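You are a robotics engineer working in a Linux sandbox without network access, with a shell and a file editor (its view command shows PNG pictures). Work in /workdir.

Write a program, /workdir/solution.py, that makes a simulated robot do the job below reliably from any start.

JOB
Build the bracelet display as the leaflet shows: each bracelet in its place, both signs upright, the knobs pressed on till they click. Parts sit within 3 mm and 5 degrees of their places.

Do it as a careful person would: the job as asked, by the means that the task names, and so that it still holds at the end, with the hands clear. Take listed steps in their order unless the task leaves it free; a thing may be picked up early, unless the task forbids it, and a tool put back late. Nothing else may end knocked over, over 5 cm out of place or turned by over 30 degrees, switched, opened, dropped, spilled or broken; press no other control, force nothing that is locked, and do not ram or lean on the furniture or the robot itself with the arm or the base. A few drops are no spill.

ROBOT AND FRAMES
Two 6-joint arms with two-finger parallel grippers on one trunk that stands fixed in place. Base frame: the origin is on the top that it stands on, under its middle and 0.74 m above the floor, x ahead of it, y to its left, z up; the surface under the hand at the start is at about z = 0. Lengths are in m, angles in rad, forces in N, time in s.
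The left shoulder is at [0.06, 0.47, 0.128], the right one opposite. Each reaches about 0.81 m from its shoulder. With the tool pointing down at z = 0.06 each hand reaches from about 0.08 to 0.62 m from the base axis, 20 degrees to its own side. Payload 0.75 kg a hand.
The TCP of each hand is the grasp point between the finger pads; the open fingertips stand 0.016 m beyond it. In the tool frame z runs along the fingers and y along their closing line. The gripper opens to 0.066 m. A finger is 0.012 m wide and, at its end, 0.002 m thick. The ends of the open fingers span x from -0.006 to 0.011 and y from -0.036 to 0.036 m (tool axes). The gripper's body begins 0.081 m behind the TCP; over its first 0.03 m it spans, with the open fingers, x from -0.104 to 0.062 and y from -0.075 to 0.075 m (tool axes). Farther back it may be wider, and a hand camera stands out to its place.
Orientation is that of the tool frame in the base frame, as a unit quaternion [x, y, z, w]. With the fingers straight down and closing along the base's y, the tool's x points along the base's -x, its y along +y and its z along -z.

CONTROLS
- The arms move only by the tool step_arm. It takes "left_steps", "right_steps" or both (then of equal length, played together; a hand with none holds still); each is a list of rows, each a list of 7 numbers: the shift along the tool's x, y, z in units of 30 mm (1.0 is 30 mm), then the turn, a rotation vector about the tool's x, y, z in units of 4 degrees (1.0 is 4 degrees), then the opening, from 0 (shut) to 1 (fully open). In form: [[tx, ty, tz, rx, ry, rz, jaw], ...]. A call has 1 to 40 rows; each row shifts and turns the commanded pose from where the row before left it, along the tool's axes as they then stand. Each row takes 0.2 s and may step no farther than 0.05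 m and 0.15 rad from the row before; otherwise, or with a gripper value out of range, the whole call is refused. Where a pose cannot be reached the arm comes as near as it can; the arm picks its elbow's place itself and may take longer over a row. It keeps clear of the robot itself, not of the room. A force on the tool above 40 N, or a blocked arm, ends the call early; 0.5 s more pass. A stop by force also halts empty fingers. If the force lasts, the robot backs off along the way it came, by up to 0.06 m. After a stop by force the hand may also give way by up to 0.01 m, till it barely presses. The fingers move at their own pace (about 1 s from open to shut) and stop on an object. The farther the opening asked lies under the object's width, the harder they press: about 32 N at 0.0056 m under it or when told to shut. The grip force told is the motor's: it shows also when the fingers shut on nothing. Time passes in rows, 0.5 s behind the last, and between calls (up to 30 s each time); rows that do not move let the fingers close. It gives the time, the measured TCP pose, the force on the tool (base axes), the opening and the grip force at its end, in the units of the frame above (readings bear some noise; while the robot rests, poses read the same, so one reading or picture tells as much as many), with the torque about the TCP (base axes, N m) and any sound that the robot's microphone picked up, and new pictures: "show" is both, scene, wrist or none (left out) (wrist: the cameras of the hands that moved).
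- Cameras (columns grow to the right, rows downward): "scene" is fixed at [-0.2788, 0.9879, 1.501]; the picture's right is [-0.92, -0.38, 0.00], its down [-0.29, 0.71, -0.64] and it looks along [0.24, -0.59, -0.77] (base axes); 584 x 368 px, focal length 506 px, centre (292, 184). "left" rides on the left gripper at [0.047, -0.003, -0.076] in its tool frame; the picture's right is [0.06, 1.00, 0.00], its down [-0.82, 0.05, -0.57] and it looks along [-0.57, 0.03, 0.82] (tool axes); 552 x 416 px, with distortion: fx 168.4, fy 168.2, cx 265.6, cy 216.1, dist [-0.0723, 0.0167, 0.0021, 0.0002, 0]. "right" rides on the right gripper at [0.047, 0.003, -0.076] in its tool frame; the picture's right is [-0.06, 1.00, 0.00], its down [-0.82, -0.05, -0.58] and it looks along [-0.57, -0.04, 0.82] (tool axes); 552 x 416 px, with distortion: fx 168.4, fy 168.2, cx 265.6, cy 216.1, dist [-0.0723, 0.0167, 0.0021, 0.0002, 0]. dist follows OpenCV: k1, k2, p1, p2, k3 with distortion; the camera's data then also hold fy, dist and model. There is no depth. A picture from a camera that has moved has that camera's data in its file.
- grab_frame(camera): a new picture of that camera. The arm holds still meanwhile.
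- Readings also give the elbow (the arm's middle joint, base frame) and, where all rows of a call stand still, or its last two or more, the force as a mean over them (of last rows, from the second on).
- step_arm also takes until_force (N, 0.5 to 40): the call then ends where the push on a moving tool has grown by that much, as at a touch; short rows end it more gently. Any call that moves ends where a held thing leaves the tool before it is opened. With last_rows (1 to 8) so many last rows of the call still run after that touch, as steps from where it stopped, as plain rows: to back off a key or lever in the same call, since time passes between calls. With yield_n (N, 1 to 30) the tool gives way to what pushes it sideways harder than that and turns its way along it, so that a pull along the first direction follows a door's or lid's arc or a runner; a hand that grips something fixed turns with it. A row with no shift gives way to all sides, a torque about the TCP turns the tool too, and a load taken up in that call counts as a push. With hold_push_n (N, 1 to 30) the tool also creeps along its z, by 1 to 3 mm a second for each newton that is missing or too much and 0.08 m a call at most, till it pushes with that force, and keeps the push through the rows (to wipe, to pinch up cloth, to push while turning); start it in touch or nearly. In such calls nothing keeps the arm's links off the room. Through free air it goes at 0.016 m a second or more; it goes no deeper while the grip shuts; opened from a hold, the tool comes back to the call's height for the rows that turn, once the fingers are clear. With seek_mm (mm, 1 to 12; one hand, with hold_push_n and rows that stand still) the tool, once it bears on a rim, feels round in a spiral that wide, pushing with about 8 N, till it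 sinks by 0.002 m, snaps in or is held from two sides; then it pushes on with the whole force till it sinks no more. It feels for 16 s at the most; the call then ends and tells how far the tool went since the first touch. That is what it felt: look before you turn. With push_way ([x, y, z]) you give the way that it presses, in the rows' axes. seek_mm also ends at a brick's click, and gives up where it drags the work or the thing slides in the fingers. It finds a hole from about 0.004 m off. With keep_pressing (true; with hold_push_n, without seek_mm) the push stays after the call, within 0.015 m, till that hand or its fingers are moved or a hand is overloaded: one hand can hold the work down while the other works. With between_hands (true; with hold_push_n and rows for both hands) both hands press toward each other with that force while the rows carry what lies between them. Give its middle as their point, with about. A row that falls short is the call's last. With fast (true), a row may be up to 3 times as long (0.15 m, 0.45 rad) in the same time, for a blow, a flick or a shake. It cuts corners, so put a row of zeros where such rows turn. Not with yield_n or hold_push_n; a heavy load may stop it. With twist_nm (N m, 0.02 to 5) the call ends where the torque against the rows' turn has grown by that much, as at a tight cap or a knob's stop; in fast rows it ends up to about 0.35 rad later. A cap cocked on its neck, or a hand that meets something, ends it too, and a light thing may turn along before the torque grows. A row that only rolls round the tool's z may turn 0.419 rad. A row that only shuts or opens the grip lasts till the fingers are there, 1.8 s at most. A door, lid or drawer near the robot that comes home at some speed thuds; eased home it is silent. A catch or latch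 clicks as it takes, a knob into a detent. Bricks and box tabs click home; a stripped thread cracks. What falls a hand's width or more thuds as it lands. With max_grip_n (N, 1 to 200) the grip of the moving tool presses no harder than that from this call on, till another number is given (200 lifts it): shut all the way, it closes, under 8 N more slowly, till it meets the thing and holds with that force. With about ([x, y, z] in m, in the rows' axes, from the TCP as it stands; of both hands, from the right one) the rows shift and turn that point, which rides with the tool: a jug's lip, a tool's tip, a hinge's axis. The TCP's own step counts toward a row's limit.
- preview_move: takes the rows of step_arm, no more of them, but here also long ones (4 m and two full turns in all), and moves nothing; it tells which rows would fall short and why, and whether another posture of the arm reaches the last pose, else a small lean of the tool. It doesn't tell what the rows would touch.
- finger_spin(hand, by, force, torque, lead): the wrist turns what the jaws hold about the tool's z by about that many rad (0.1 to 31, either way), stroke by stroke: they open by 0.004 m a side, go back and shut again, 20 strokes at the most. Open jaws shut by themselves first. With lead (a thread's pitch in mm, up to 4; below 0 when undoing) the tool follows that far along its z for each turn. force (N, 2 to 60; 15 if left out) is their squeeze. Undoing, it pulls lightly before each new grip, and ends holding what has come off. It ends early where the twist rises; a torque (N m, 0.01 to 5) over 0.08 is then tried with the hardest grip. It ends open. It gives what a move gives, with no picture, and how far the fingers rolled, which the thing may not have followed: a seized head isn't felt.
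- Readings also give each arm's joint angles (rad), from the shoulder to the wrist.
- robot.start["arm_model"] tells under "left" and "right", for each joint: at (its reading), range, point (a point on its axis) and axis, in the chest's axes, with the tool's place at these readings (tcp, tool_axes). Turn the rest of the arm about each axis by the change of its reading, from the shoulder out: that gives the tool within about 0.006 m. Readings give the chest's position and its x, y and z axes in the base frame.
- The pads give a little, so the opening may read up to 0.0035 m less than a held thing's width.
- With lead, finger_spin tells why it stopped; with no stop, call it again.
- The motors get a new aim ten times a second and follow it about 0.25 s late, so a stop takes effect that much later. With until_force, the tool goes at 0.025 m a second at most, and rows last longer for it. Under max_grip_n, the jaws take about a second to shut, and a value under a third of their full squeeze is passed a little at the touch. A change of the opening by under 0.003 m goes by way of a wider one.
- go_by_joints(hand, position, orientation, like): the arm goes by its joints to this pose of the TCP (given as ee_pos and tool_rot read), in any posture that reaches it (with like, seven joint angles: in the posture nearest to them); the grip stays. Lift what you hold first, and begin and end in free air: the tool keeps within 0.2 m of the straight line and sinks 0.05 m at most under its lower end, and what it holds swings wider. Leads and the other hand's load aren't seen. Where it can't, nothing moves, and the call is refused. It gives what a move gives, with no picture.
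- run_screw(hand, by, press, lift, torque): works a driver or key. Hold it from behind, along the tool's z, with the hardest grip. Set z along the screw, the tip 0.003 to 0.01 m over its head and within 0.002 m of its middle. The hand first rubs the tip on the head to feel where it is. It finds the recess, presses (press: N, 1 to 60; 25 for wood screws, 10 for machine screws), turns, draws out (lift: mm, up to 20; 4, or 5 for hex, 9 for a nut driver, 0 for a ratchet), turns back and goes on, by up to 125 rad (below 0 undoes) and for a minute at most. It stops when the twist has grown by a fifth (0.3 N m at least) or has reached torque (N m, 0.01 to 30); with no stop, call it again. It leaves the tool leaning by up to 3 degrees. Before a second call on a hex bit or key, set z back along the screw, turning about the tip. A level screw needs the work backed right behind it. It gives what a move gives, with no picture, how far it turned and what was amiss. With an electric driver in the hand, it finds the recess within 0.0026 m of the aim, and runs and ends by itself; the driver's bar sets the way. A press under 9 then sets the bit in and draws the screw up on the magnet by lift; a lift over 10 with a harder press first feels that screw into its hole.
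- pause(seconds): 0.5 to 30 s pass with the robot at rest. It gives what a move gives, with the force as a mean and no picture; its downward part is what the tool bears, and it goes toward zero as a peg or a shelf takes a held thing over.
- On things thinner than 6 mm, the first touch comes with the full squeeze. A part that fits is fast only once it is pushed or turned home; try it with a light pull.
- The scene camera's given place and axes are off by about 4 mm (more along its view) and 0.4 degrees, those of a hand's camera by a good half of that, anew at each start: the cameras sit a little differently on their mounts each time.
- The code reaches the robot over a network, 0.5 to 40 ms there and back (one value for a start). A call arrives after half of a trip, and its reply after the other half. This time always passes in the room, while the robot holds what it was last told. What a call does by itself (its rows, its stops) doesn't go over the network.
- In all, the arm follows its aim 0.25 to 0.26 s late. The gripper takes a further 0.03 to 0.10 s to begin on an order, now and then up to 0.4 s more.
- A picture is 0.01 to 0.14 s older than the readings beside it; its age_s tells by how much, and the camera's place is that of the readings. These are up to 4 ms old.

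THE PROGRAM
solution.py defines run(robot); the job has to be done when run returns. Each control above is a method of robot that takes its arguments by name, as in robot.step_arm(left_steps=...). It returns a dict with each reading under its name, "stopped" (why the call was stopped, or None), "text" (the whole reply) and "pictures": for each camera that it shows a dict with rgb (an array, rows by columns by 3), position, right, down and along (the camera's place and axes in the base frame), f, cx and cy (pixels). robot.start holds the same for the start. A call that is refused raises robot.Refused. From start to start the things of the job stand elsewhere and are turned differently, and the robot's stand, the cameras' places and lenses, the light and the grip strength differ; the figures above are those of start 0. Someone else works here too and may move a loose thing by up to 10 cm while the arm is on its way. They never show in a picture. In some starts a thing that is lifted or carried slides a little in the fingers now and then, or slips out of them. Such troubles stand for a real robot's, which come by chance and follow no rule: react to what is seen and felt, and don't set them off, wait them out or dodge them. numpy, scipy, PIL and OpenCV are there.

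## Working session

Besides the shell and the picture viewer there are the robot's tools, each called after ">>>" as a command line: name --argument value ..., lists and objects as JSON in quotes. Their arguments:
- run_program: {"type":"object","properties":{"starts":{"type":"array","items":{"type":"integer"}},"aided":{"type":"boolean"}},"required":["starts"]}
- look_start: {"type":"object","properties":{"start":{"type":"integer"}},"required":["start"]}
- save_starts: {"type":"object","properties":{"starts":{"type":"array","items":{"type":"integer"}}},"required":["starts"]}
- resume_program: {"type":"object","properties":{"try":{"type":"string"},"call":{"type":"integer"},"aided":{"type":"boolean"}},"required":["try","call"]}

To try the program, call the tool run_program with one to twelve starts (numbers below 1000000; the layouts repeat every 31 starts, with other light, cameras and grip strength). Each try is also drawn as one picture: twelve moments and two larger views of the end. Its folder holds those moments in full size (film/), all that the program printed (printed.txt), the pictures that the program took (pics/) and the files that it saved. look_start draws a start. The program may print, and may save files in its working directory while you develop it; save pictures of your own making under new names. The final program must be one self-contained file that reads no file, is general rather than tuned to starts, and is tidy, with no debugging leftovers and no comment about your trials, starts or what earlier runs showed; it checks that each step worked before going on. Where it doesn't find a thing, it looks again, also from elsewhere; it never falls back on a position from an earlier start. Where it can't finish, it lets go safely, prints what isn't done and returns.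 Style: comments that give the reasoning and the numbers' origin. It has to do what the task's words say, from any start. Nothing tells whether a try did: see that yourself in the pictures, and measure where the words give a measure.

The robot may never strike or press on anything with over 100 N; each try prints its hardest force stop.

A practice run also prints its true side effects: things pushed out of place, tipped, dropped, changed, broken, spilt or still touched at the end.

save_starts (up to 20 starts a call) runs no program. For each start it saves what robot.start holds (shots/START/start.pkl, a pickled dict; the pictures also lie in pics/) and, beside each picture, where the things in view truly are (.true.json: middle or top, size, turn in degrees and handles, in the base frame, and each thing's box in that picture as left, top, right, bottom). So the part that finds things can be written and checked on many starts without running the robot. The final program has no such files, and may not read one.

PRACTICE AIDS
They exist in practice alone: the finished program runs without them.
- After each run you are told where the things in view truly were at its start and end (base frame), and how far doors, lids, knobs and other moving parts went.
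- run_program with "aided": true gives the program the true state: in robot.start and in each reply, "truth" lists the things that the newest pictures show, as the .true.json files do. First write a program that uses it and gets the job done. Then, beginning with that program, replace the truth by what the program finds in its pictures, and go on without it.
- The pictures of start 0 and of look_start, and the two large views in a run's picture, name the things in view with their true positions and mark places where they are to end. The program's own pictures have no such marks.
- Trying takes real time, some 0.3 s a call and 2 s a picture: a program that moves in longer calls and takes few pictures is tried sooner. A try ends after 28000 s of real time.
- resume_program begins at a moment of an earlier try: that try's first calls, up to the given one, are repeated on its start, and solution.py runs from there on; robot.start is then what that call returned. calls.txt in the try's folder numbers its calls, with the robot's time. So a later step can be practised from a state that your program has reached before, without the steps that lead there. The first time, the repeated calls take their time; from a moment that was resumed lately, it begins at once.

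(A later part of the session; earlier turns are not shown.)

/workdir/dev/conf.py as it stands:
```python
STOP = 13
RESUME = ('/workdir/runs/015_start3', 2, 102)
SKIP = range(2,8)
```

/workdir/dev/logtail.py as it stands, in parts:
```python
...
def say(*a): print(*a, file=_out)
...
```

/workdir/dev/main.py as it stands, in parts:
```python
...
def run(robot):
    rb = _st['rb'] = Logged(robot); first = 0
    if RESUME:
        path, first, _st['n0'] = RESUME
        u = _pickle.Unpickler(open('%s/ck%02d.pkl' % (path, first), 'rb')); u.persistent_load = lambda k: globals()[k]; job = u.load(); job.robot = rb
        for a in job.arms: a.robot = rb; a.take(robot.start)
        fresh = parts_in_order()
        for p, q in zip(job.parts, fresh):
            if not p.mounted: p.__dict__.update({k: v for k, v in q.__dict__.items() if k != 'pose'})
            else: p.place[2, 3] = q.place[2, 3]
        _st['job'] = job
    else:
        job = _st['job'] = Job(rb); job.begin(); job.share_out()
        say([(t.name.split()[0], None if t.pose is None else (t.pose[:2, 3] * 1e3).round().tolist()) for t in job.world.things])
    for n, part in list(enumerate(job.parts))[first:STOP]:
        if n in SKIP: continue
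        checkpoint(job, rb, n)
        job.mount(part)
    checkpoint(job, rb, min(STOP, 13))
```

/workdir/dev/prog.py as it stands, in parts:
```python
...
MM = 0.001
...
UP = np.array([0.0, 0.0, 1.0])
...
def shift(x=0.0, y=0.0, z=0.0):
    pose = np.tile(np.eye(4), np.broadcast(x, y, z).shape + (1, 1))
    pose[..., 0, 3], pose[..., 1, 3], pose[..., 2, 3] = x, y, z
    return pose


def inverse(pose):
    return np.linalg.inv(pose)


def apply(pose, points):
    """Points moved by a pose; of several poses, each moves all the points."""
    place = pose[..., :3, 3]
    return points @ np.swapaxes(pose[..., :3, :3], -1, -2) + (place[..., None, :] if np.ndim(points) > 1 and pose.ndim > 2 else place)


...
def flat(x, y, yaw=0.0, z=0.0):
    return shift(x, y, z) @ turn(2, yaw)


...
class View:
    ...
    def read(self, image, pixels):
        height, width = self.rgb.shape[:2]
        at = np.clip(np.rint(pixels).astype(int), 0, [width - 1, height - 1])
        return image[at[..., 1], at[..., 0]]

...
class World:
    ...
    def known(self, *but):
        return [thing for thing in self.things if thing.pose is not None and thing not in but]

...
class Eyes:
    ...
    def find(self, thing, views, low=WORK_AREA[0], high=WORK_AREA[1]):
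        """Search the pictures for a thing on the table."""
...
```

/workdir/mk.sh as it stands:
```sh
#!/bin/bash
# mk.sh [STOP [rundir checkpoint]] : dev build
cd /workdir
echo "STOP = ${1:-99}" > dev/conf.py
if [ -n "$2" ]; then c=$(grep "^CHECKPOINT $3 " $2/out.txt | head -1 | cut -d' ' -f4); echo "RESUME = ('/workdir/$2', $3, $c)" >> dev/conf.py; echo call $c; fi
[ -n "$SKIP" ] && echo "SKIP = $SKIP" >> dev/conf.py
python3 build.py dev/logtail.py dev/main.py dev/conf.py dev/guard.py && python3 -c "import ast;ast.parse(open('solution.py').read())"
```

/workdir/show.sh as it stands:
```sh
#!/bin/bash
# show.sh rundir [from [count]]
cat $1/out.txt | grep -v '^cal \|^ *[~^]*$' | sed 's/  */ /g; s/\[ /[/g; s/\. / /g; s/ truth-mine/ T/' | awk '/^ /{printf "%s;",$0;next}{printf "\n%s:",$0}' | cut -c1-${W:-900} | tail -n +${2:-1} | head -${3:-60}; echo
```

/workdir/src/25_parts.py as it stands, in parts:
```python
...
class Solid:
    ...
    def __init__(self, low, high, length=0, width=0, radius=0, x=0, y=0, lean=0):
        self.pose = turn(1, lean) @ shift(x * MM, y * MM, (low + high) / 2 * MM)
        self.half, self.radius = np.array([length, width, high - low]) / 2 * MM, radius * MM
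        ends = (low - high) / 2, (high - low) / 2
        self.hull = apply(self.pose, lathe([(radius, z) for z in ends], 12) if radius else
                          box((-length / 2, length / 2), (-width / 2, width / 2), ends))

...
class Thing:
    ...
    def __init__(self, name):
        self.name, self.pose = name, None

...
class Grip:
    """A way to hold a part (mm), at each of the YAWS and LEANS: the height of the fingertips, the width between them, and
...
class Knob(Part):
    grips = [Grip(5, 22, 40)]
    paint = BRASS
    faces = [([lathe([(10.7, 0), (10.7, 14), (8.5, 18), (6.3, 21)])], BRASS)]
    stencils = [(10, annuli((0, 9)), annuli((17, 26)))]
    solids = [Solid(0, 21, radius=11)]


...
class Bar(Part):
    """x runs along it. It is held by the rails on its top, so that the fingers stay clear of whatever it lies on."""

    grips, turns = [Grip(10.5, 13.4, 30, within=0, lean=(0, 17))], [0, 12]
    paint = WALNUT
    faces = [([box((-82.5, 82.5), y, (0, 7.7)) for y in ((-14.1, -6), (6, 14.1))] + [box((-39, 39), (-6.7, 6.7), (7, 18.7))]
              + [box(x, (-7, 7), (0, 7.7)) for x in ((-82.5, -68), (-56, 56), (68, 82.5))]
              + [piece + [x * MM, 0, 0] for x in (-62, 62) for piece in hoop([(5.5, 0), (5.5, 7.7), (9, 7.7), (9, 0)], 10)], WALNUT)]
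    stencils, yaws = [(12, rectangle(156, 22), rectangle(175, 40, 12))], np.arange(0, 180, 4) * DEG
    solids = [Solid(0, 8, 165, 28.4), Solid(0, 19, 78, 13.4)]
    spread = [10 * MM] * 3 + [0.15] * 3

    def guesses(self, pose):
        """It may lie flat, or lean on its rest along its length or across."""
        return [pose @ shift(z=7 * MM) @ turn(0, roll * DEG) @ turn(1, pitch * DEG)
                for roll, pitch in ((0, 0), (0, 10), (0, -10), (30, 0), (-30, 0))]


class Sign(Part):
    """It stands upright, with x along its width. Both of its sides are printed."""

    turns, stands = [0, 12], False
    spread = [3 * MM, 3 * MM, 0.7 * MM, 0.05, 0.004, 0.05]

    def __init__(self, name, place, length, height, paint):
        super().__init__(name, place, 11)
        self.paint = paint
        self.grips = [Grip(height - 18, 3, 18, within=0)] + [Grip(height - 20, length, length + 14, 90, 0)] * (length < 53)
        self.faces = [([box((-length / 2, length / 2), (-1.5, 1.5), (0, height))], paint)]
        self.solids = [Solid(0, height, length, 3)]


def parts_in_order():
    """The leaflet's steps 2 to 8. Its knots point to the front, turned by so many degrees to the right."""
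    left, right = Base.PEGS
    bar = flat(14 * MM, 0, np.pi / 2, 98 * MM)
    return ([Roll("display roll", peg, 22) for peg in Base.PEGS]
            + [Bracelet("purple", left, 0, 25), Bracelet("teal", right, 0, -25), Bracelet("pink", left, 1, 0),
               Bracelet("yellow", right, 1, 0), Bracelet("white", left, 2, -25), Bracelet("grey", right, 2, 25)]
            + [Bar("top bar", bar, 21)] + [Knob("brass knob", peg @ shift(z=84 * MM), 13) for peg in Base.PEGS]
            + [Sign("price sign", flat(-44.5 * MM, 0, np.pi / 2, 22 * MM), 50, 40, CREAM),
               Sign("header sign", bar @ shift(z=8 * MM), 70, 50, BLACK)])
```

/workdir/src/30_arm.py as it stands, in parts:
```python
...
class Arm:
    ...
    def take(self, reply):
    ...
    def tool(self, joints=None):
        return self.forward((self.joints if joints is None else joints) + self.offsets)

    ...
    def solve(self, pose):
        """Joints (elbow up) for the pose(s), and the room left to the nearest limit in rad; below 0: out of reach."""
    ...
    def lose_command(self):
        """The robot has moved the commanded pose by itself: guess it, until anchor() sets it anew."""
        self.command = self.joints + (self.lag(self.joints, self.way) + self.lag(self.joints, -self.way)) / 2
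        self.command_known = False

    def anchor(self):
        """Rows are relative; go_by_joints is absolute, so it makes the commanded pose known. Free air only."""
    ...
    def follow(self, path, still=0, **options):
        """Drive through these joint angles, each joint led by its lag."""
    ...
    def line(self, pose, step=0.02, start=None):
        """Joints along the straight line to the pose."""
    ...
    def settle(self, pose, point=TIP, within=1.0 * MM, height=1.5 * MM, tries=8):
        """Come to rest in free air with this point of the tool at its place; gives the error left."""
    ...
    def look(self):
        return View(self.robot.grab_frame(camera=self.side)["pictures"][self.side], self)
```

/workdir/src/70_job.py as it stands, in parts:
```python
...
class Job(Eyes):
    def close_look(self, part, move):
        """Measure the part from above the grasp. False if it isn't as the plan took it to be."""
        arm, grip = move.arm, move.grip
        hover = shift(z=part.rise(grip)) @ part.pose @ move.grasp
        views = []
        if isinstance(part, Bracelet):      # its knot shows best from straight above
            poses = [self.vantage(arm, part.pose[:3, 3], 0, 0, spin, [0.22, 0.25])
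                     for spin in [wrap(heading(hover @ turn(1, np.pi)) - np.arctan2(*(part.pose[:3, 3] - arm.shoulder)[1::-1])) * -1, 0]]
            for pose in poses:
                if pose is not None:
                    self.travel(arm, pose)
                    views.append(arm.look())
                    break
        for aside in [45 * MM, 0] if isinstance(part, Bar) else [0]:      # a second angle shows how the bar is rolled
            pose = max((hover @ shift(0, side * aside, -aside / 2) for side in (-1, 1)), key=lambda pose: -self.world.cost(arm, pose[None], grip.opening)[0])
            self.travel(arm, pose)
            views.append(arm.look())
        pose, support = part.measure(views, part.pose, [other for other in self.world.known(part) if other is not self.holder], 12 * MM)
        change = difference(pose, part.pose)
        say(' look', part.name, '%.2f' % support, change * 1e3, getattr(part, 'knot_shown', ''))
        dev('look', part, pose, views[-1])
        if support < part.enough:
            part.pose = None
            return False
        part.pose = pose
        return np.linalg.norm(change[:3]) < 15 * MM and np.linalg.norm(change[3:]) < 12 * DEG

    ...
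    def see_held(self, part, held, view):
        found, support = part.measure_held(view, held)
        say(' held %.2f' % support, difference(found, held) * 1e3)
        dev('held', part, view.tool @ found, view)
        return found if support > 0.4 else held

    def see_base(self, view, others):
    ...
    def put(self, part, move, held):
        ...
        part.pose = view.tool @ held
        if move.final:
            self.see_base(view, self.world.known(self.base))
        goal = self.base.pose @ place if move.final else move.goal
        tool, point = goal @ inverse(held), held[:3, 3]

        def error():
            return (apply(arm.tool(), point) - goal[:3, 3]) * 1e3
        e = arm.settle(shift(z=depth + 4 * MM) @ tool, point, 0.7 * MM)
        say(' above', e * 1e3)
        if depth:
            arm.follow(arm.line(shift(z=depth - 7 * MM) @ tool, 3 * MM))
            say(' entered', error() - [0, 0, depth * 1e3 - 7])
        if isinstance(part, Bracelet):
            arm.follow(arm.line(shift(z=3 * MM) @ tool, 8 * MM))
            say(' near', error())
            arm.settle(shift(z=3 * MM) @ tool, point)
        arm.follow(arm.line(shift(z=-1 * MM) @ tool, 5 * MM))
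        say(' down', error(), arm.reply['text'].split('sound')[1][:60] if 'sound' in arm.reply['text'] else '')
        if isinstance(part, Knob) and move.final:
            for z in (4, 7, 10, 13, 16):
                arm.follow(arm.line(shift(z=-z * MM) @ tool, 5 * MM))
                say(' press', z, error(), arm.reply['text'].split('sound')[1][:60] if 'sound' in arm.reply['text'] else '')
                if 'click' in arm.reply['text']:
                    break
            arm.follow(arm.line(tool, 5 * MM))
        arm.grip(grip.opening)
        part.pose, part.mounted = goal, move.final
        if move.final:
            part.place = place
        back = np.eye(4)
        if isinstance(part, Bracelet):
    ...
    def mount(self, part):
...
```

View /workdir/tmp/a.png

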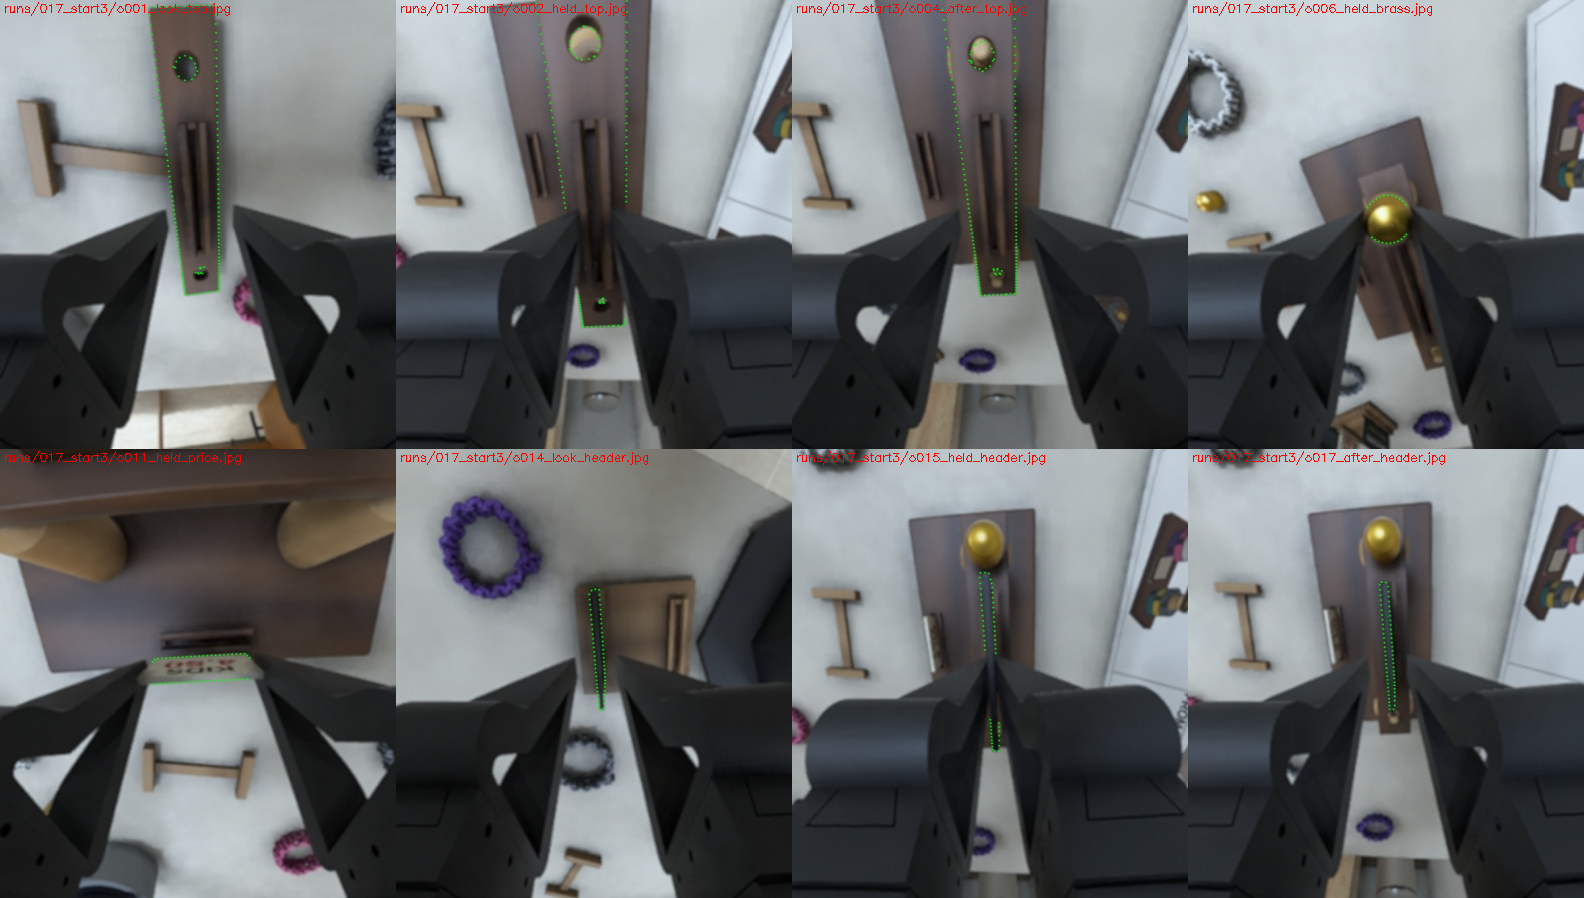

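```bash
cd /workdir
python3 - <<'E'
s=open('src/25_parts.py').read()
s=s.replace("np.pi / 2, 98 * MM)","np.pi / 2, 100 * MM)").replace('Bar("top bar", bar, 21)','Bar("top bar", bar, 19)').replace("peg @ shift(z=84 * MM), 13","peg @ shift(z=88 * MM), 9").replace("bar @ shift(z=8 * MM)","bar @ shift(z=10 * MM)")
s=s.replace("spread = [3 * MM, 3 * MM, 0.7 * MM, 0.05, 0.004, 0.05]","spread = [3 * MM, 3 * MM, 0.7 * MM, 0.005, 0.005, 0.05]").replace("super().__init__(name, place, 11)","super().__init__(name, place, 9)")
s=s.replace("Grip(10.5, 13.4, 30","Grip(12, 13, 30").replace("[(10.7, 0), (10.7, 14), (8.5, 18), (6.3, 21)]","[(11, 0), (11, 14), (9, 18), (6.3, 21)]")
open('src/25_parts.py','w').write(s)
s=open('src/70_job.py').read()
s=s.replace("arm.reply['text'].split('sound')[1][:60] if 'sound' in arm.reply['text'] else ''","arm.reply.get('heard', '')").replace("if 'click' in arm.reply['text']:","if 'heard' in arm.reply:")
s=s.replace('''        for aside in [45 * MM, 0] if isinstance(part, Bar) else [0]:''','''        for aside in [45 * MM, 0] if isinstance(part, Bar) else [70 * MM, 0] if isinstance(part, Sign) else [0]:''')
s=s.replace("        e = arm.settle(shift(z=depth + 4 * MM) @ tool, point, 0.7 * MM)\n","        trials(self, part, arm, goal, held, depth)\n        e = arm.settle(shift(z=depth + 4 * MM) @ tool, point, 0.7 * MM)\n")
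open('src/70_job.py','w').write(s)
s=open('dev/main.py').read()
s=s.replace("            else: p.place[2, 3] = q.place[2, 3]","            else: p.place[2, 3] = q.place[2, 3]\n        for t in job.world.things: t.__dict__.pop('knot_shown', 0)")
s=s.replace("        job.mount(part)\n","        job.mount(part)\n        if part.pose is None:\n            v = job.arms[0].look(); job.find(part, [v]); job.mount(part)\n")
open('dev/main.py','w').write(s)
E
cat >> dev/main.py <<'E'
def trials(job, part, arm, goal, held, depth):
    point = held[:3, 3]
    offs = {'top': [(0, 0), (1.5, 0), (0, 1.5), (-1.5, -1), (0, -2.5), (2.5, 0)], 'header': [(0, 0), (1.5, 0), (-1.5, 0), (3, 0), (-3, 0), (0, 2), (0, -3)],
            'price': [(1.5, 0), (-2.5, 0), (0, 2), (0, -3)], 'brass': [(2, 0), (0, 3), (-4, 0)]}[part.name.split()[0]]
    low = {'top': 5, 'brass': 3}.get(part.name.split()[0], 0) * MM
    for k, (x, y) in enumerate(offs):
        g = goal @ shift(x * MM, y * MM); tool = g @ inverse(held)
        def err(): return apply(inverse(goal), apply(arm.tool(), point)) * 1e3
        arm.settle(shift(z=depth + 4 * MM) @ tool, point, 0.7 * MM); s = ' TRY %s above %s' % ((x, y), err())
        arm.follow(arm.line(shift(z=low) @ tool, 3 * MM)); s += ' down %s' % err()
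        if err()[2] > low * 1e3 + 2:
            if k % 2 == 0:
                for r in (1.5, 2.5, 3.5):
                    a = np.arange(1, 9) * np.pi / 4
                    arm.follow(arm.solve(shift(z=low) @ g @ flat(r * MM * np.cos(a), r * MM * np.sin(a), 0 * a) @ inverse(held))[0]); s += ' wig %s' % err()
                    if err()[2] < low * 1e3 + 2: break
            else:
                way = (arm.tool()[:3, :3].T @ -UP).tolist(); t0 = arm.reply['t']
                arm.take(arm.robot.step_arm(**{arm.side + '_steps': [[0.] * 7] * 3}, hold_push_n=6, seek_mm=4, push_way=way)); arm.lose_command()
                s += ' seek %s %.0fs %s' % (err(), arm.reply['t'] - t0, [l for l in arm.reply['text'].split('\n') if not l.startswith(('t:', 'left', 'right_', 'chest'))])
        arm.follow(arm.line(shift(z=depth + 15 * MM) @ tool, 5 * MM)); arm.anchor()
        say(s)
    view = arm.look(); job.see_held(part, held, view); job.see_base(view, job.world.known(job.base))
E
SKIP='[2,3,4,5,6,7]' ./mk.sh 13 runs/015_start3 2
```

```text
call 102
```

>>> resume_program --try "015_start3" --call 102 --aided true

```text
start 3: the program ran to its end; ended at 316 s after 101 calls; force stops 0; side effects: none; picture: runs/018_start3/film.png
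truly, at the start (base frame, m): display base middle [0.329, -0.088, 0.022], turned -84.0 degrees; display roll middle [0.222, 0.217, 0.049], turned -112.0 degrees; display roll middle [0.396, -0.26, 0.049], turned -112.0 degrees; purple bracelet middle [0.332, -0.434, 0.009], turned -174.0 degrees; teal bracelet middle [0.078, 0.119, 0.009], turned -17.0 degrees; pink bracelet middle [0.052, -0.219, 0.009], turned -169.0 degrees; yellow bracelet middle [0.422, 0.236, 0.009], turned 167.0 degrees; white bracelet middle [0.184, 0.094, 0.009], turned -127.0 degrees; grey bracelet middle [0.21, -0.285, 0.009], turned 164.0 degrees; top bar middle [0.153, -0.136, 0.022], turned -169.0 degrees; header sign middle [0.24, -0.398, 0.035], turned -66.0 degrees; price sign middle [0.185, -0.423, 0.03], turned -66.0 degrees; brass knob middle [0.1, 0.024, 0.011], turned -13.0 degrees; brass knob middle [0.143, 0.004, 0.011], turned 83.0 degrees; leaflet middle [0.581, -0.116, 0.133], turned -89.0 degrees; bar rest middle [0.164, -0.091, 0.006], turned -92.0 degrees
truly, at the end (base frame, m): display base middle [0.329, -0.088, 0.022], turned -84.0 degrees; display roll middle [0.336, -0.025, 0.071], turned -117.0 degrees; display roll middle [0.35, -0.149, 0.071], turned -101.0 degrees; purple bracelet middle [0.332, -0.434, 0.009], turned -174.0 degrees; teal bracelet middle [0.078, 0.119, 0.009], turned -17.0 degrees; pink bracelet middle [0.052, -0.219, 0.009], turned -169.0 degrees; yellow bracelet middle [0.422, 0.236, 0.009], turned 167.0 degrees; white bracelet middle [0.184, 0.094, 0.009], turned -127.0 degrees; grey bracelet middle [0.21, -0.285, 0.009], turned 164.0 degrees; top bar middle [0.344, -0.087, 0.11], turned -84.0 degrees; header sign middle [0.24,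 -0.398, 0.035], turned -66.0 degrees; brass knob middle [0.102, -0.084, 0.011], turned -67.0 degrees; brass knob middle [0.143, 0.004, 0.011], turned 82.0 degrees; bar rest middle [0.164, -0.093, 0.006], turned -91.0 degrees; cord hook middle [0.34, 0.475, 0.029], turned -90.0 degrees; cord hook middle [0.34, 0.425, 0.029], turned -90.0 degrees
EXC Interrupted('stopped in row 9 (right hand): the held thing left the tool; the commanded pose is now
```

```bash
cd /workdir; W=2600 ./show.sh $(ls -d runs/018*)
```

```text
CHECKPOINT 8 call 102 t 167.0 cpu 1:
top bar right yaw 180 lean 0 cost 0.1 True: look top bar 0.79 [-0.1 -0.5 0.9 142.4 13.3 -4.2] ; T [-0.8 0.4 0.9] yaw -180 tilt 0 z [0.012, 0.031]; pick [0.6 0.7 0.9] [1 -0.2 0.2] w 11.5 11.5; held 0.49 [0.4 0 3.5 0.8 -9.2 -1.8]; T [-0.6 -1.2 -0.3] yaw -180 tilt 0 z [0.136, 0.156]; base 1.00 [0.7 0.3 0 0.4 -0.1 0.9]; TRY (0, 0) above [-0.4 -0.5 24.1] down [1.1 1.7 6.9]; TRY (1.5, 0) above [3.6 0.6 25.7] down [3 -0.6 10.3] seek [4.6 -1.2 8.6] 17s ["right joints allow a turn about the tool's z of: [0.698, -5.411]", 'the right tool went since the first touch: [0.0004, 0.002, -0.002]']; TRY (0, 1.5) above [1.1 0.8 25.9] down [0 0.7 3.7]; TRY (-1.5, -1) above [-1.3 -1.1 22.1] down [0.7 -2.1 8 ] seek [2.2 0 -2.9] 10s ["right joints allow a turn about the tool's z of: [0.524, -5.411]", 'the right tool went since the first touch: [-0.0024, 0.0014, -0.011]', 'stopped in row 3 (right hand): it sank and bears again, or is held from two sides; the commanded pose is now the measured one']; TRY (0, -2.5) above [0.3 -2.9 21.7] down [1.7 -1.6 5.9]; TRY (2.5, 0) above [1.3 -0.6 23.9] down [3.8 -1.3 7.2] seek [3.9 2.4 2.2] 17s ["right joints allow a turn about the tool's z of: [0.524, -5.411]", 'the right tool went since the first touch: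 [-0.004, -0.0002, -0.0048]']; held 0.47 [0.1 0.1 -4.6 -5.1 75.4 -0.4]; T [-0.1 -0.4 -0.1] yaw 180 tilt 5 z [0.134, 0.167]; base 0.99 [0.3 -0.2 -0.1 0.1 -0.2 1.4]; above [-0.2 0.2 0 ]; entered [-0.3 0.8 -0.7]; down [0.5 2 2.1] ; after 0.42 [0.5 0.3 -0.6 -12.6 4 -0.9]; T [0.8 -1 1.1] yaw -180 tilt 0 z [0.1, 0.119];
CHECKPOINT 9 call 186 t None cpu 3:
brass knob right yaw 315 lean -12 cost 0.2 True: look brass knob 0.74 [0.3 -1.1 -0.9 -0.7 -0.5 4.2] ; T [-0.8 -0.7 1.6] yaw -14 tilt 0 z [0.0, 0.021]; pick [-0.3 -0.8 -0.8] [-0.6 0.3 0.7] w 20.7 20.7;
Traceback (most recent call last):: File "solution.py", line 1474, in run; try: _run(robot); File "solution.py", line 1440, in run; job.mount(part); File "solution.py", line 1348, in mount; self.put(part, move, self.pick(part, move)); File "solution.py", line 1292, in put; self.travel(arm, shift(z=depth + 20 * MM) @ move.goal @ inverse(held), part, held); File "solution.py", line 1130, in travel; arm.follow(self.world.route(arm, joints, load, [part]), still=1); File "solution.py", line 816, in follow; self.send(rows + [[0.0] * 6 + [float(self.jaw)]] * still, **options); File "solution.py", line 790, in send; raise Interrupted(self.reply["stopped"] or "a pose was not reached");
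<run_path>.Interrupted: stopped in row 9 (right hand): the held thing left the tool; the commanded pose is now the measured one:
```

```bash
cd /workdir && wc -l src/*.py dev/*.py && cat mk.sh show.sh build.py
```

```text
   130 src/10_core.py
   251 src/20_pictures.py
    61 src/22_ringfit.py
   236 src/25_parts.py
   172 src/30_arm.py
    88 src/40_calibration.py
   167 src/50_world.py
   109 src/60_eyes.py
   151 src/70_job.py
    23 dev/an1.py
    56 dev/an2.py
    26 dev/an3.py
    44 dev/an4.py
    21 dev/an5.py
    20 dev/an6.py
    22 dev/an7.py
    43 dev/an8.py
     3 dev/conf.py
    67 dev/devlib.py
    20 dev/e1.py
    50 dev/e2.py
    16 dev/e3.py
     7 dev/guard.py
    14 dev/lay.py
    22 dev/logtail.py
    79 dev/main.py
    16 dev/mont.py
    74 dev/off.py
  1365 dev/prog.py
    63 dev/shape.py
    22 dev/t1.py
    27 dev/t10.py
    12 dev/t11.py
    10 dev/t12.py
    12 dev/t13.py
    14 dev/t14.py
     7 dev/t15.py
    12 dev/t16.py
     8 dev/t17.py
    14 dev/t18.py
    20 dev/t19.py
    20 dev/t19b.py
    13 dev/t2.py
     6 dev/t20.py
    24 dev/t21.py
    26 dev/t22.py
    25 dev/t23.py
    28 dev/t24.py
     6 dev/t3.py
    36 dev/t4.py
    22 dev/t5.py
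     8 dev/t6.py
    27 dev/t7.py
    15 dev/t8.py
    38 dev/t9.py
    54 dev/vis0.py
  3922 total
#!/bin/bash
# mk.sh [STOP [rundir checkpoint]] : dev build
cd /workdir
echo "STOP = ${1:-99}" > dev/conf.py
if [ -n "$2" ]; then c=$(grep "^CHECKPOINT $3 " $2/out.txt | head -1 | cut -d' ' -f4); echo "RESUME = ('/workdir/$2', $3, $c)" >> dev/conf.py; echo call $c; fi
[ -n "$SKIP" ] && echo "SKIP = $SKIP" >> dev/conf.py
python3 build.py dev/logtail.py dev/main.py dev/conf.py dev/guard.py && python3 -c "import ast;ast.parse(open('solution.py').read())"
#!/bin/bash
# show.sh rundir [from [count]]
cat $1/out.txt | grep -v '^cal \|^ *[~^]*$' | sed 's/  */ /g; s/\[ /[/g; s/\. / /g; s/ truth-mine/ T/' | awk '/^ /{printf "%s;",$0;next}{printf "\n%s:",$0}' | cut -c1-${W:-900} | tail -n +${2:-1} | head -${3:-60}; echo
import glob,sys
src=''.join(open(f).read() for f in sorted(glob.glob('/workdir/src/*.py')))
open('/workdir/dev/prog.py','w').write(src)
if len(sys.argv)>1:
    open('/workdir/solution.py','w').write(src+(''.join(open(f).read() for f in sys.argv[1:]) if sys.argv[1]!='final' else ''))
```

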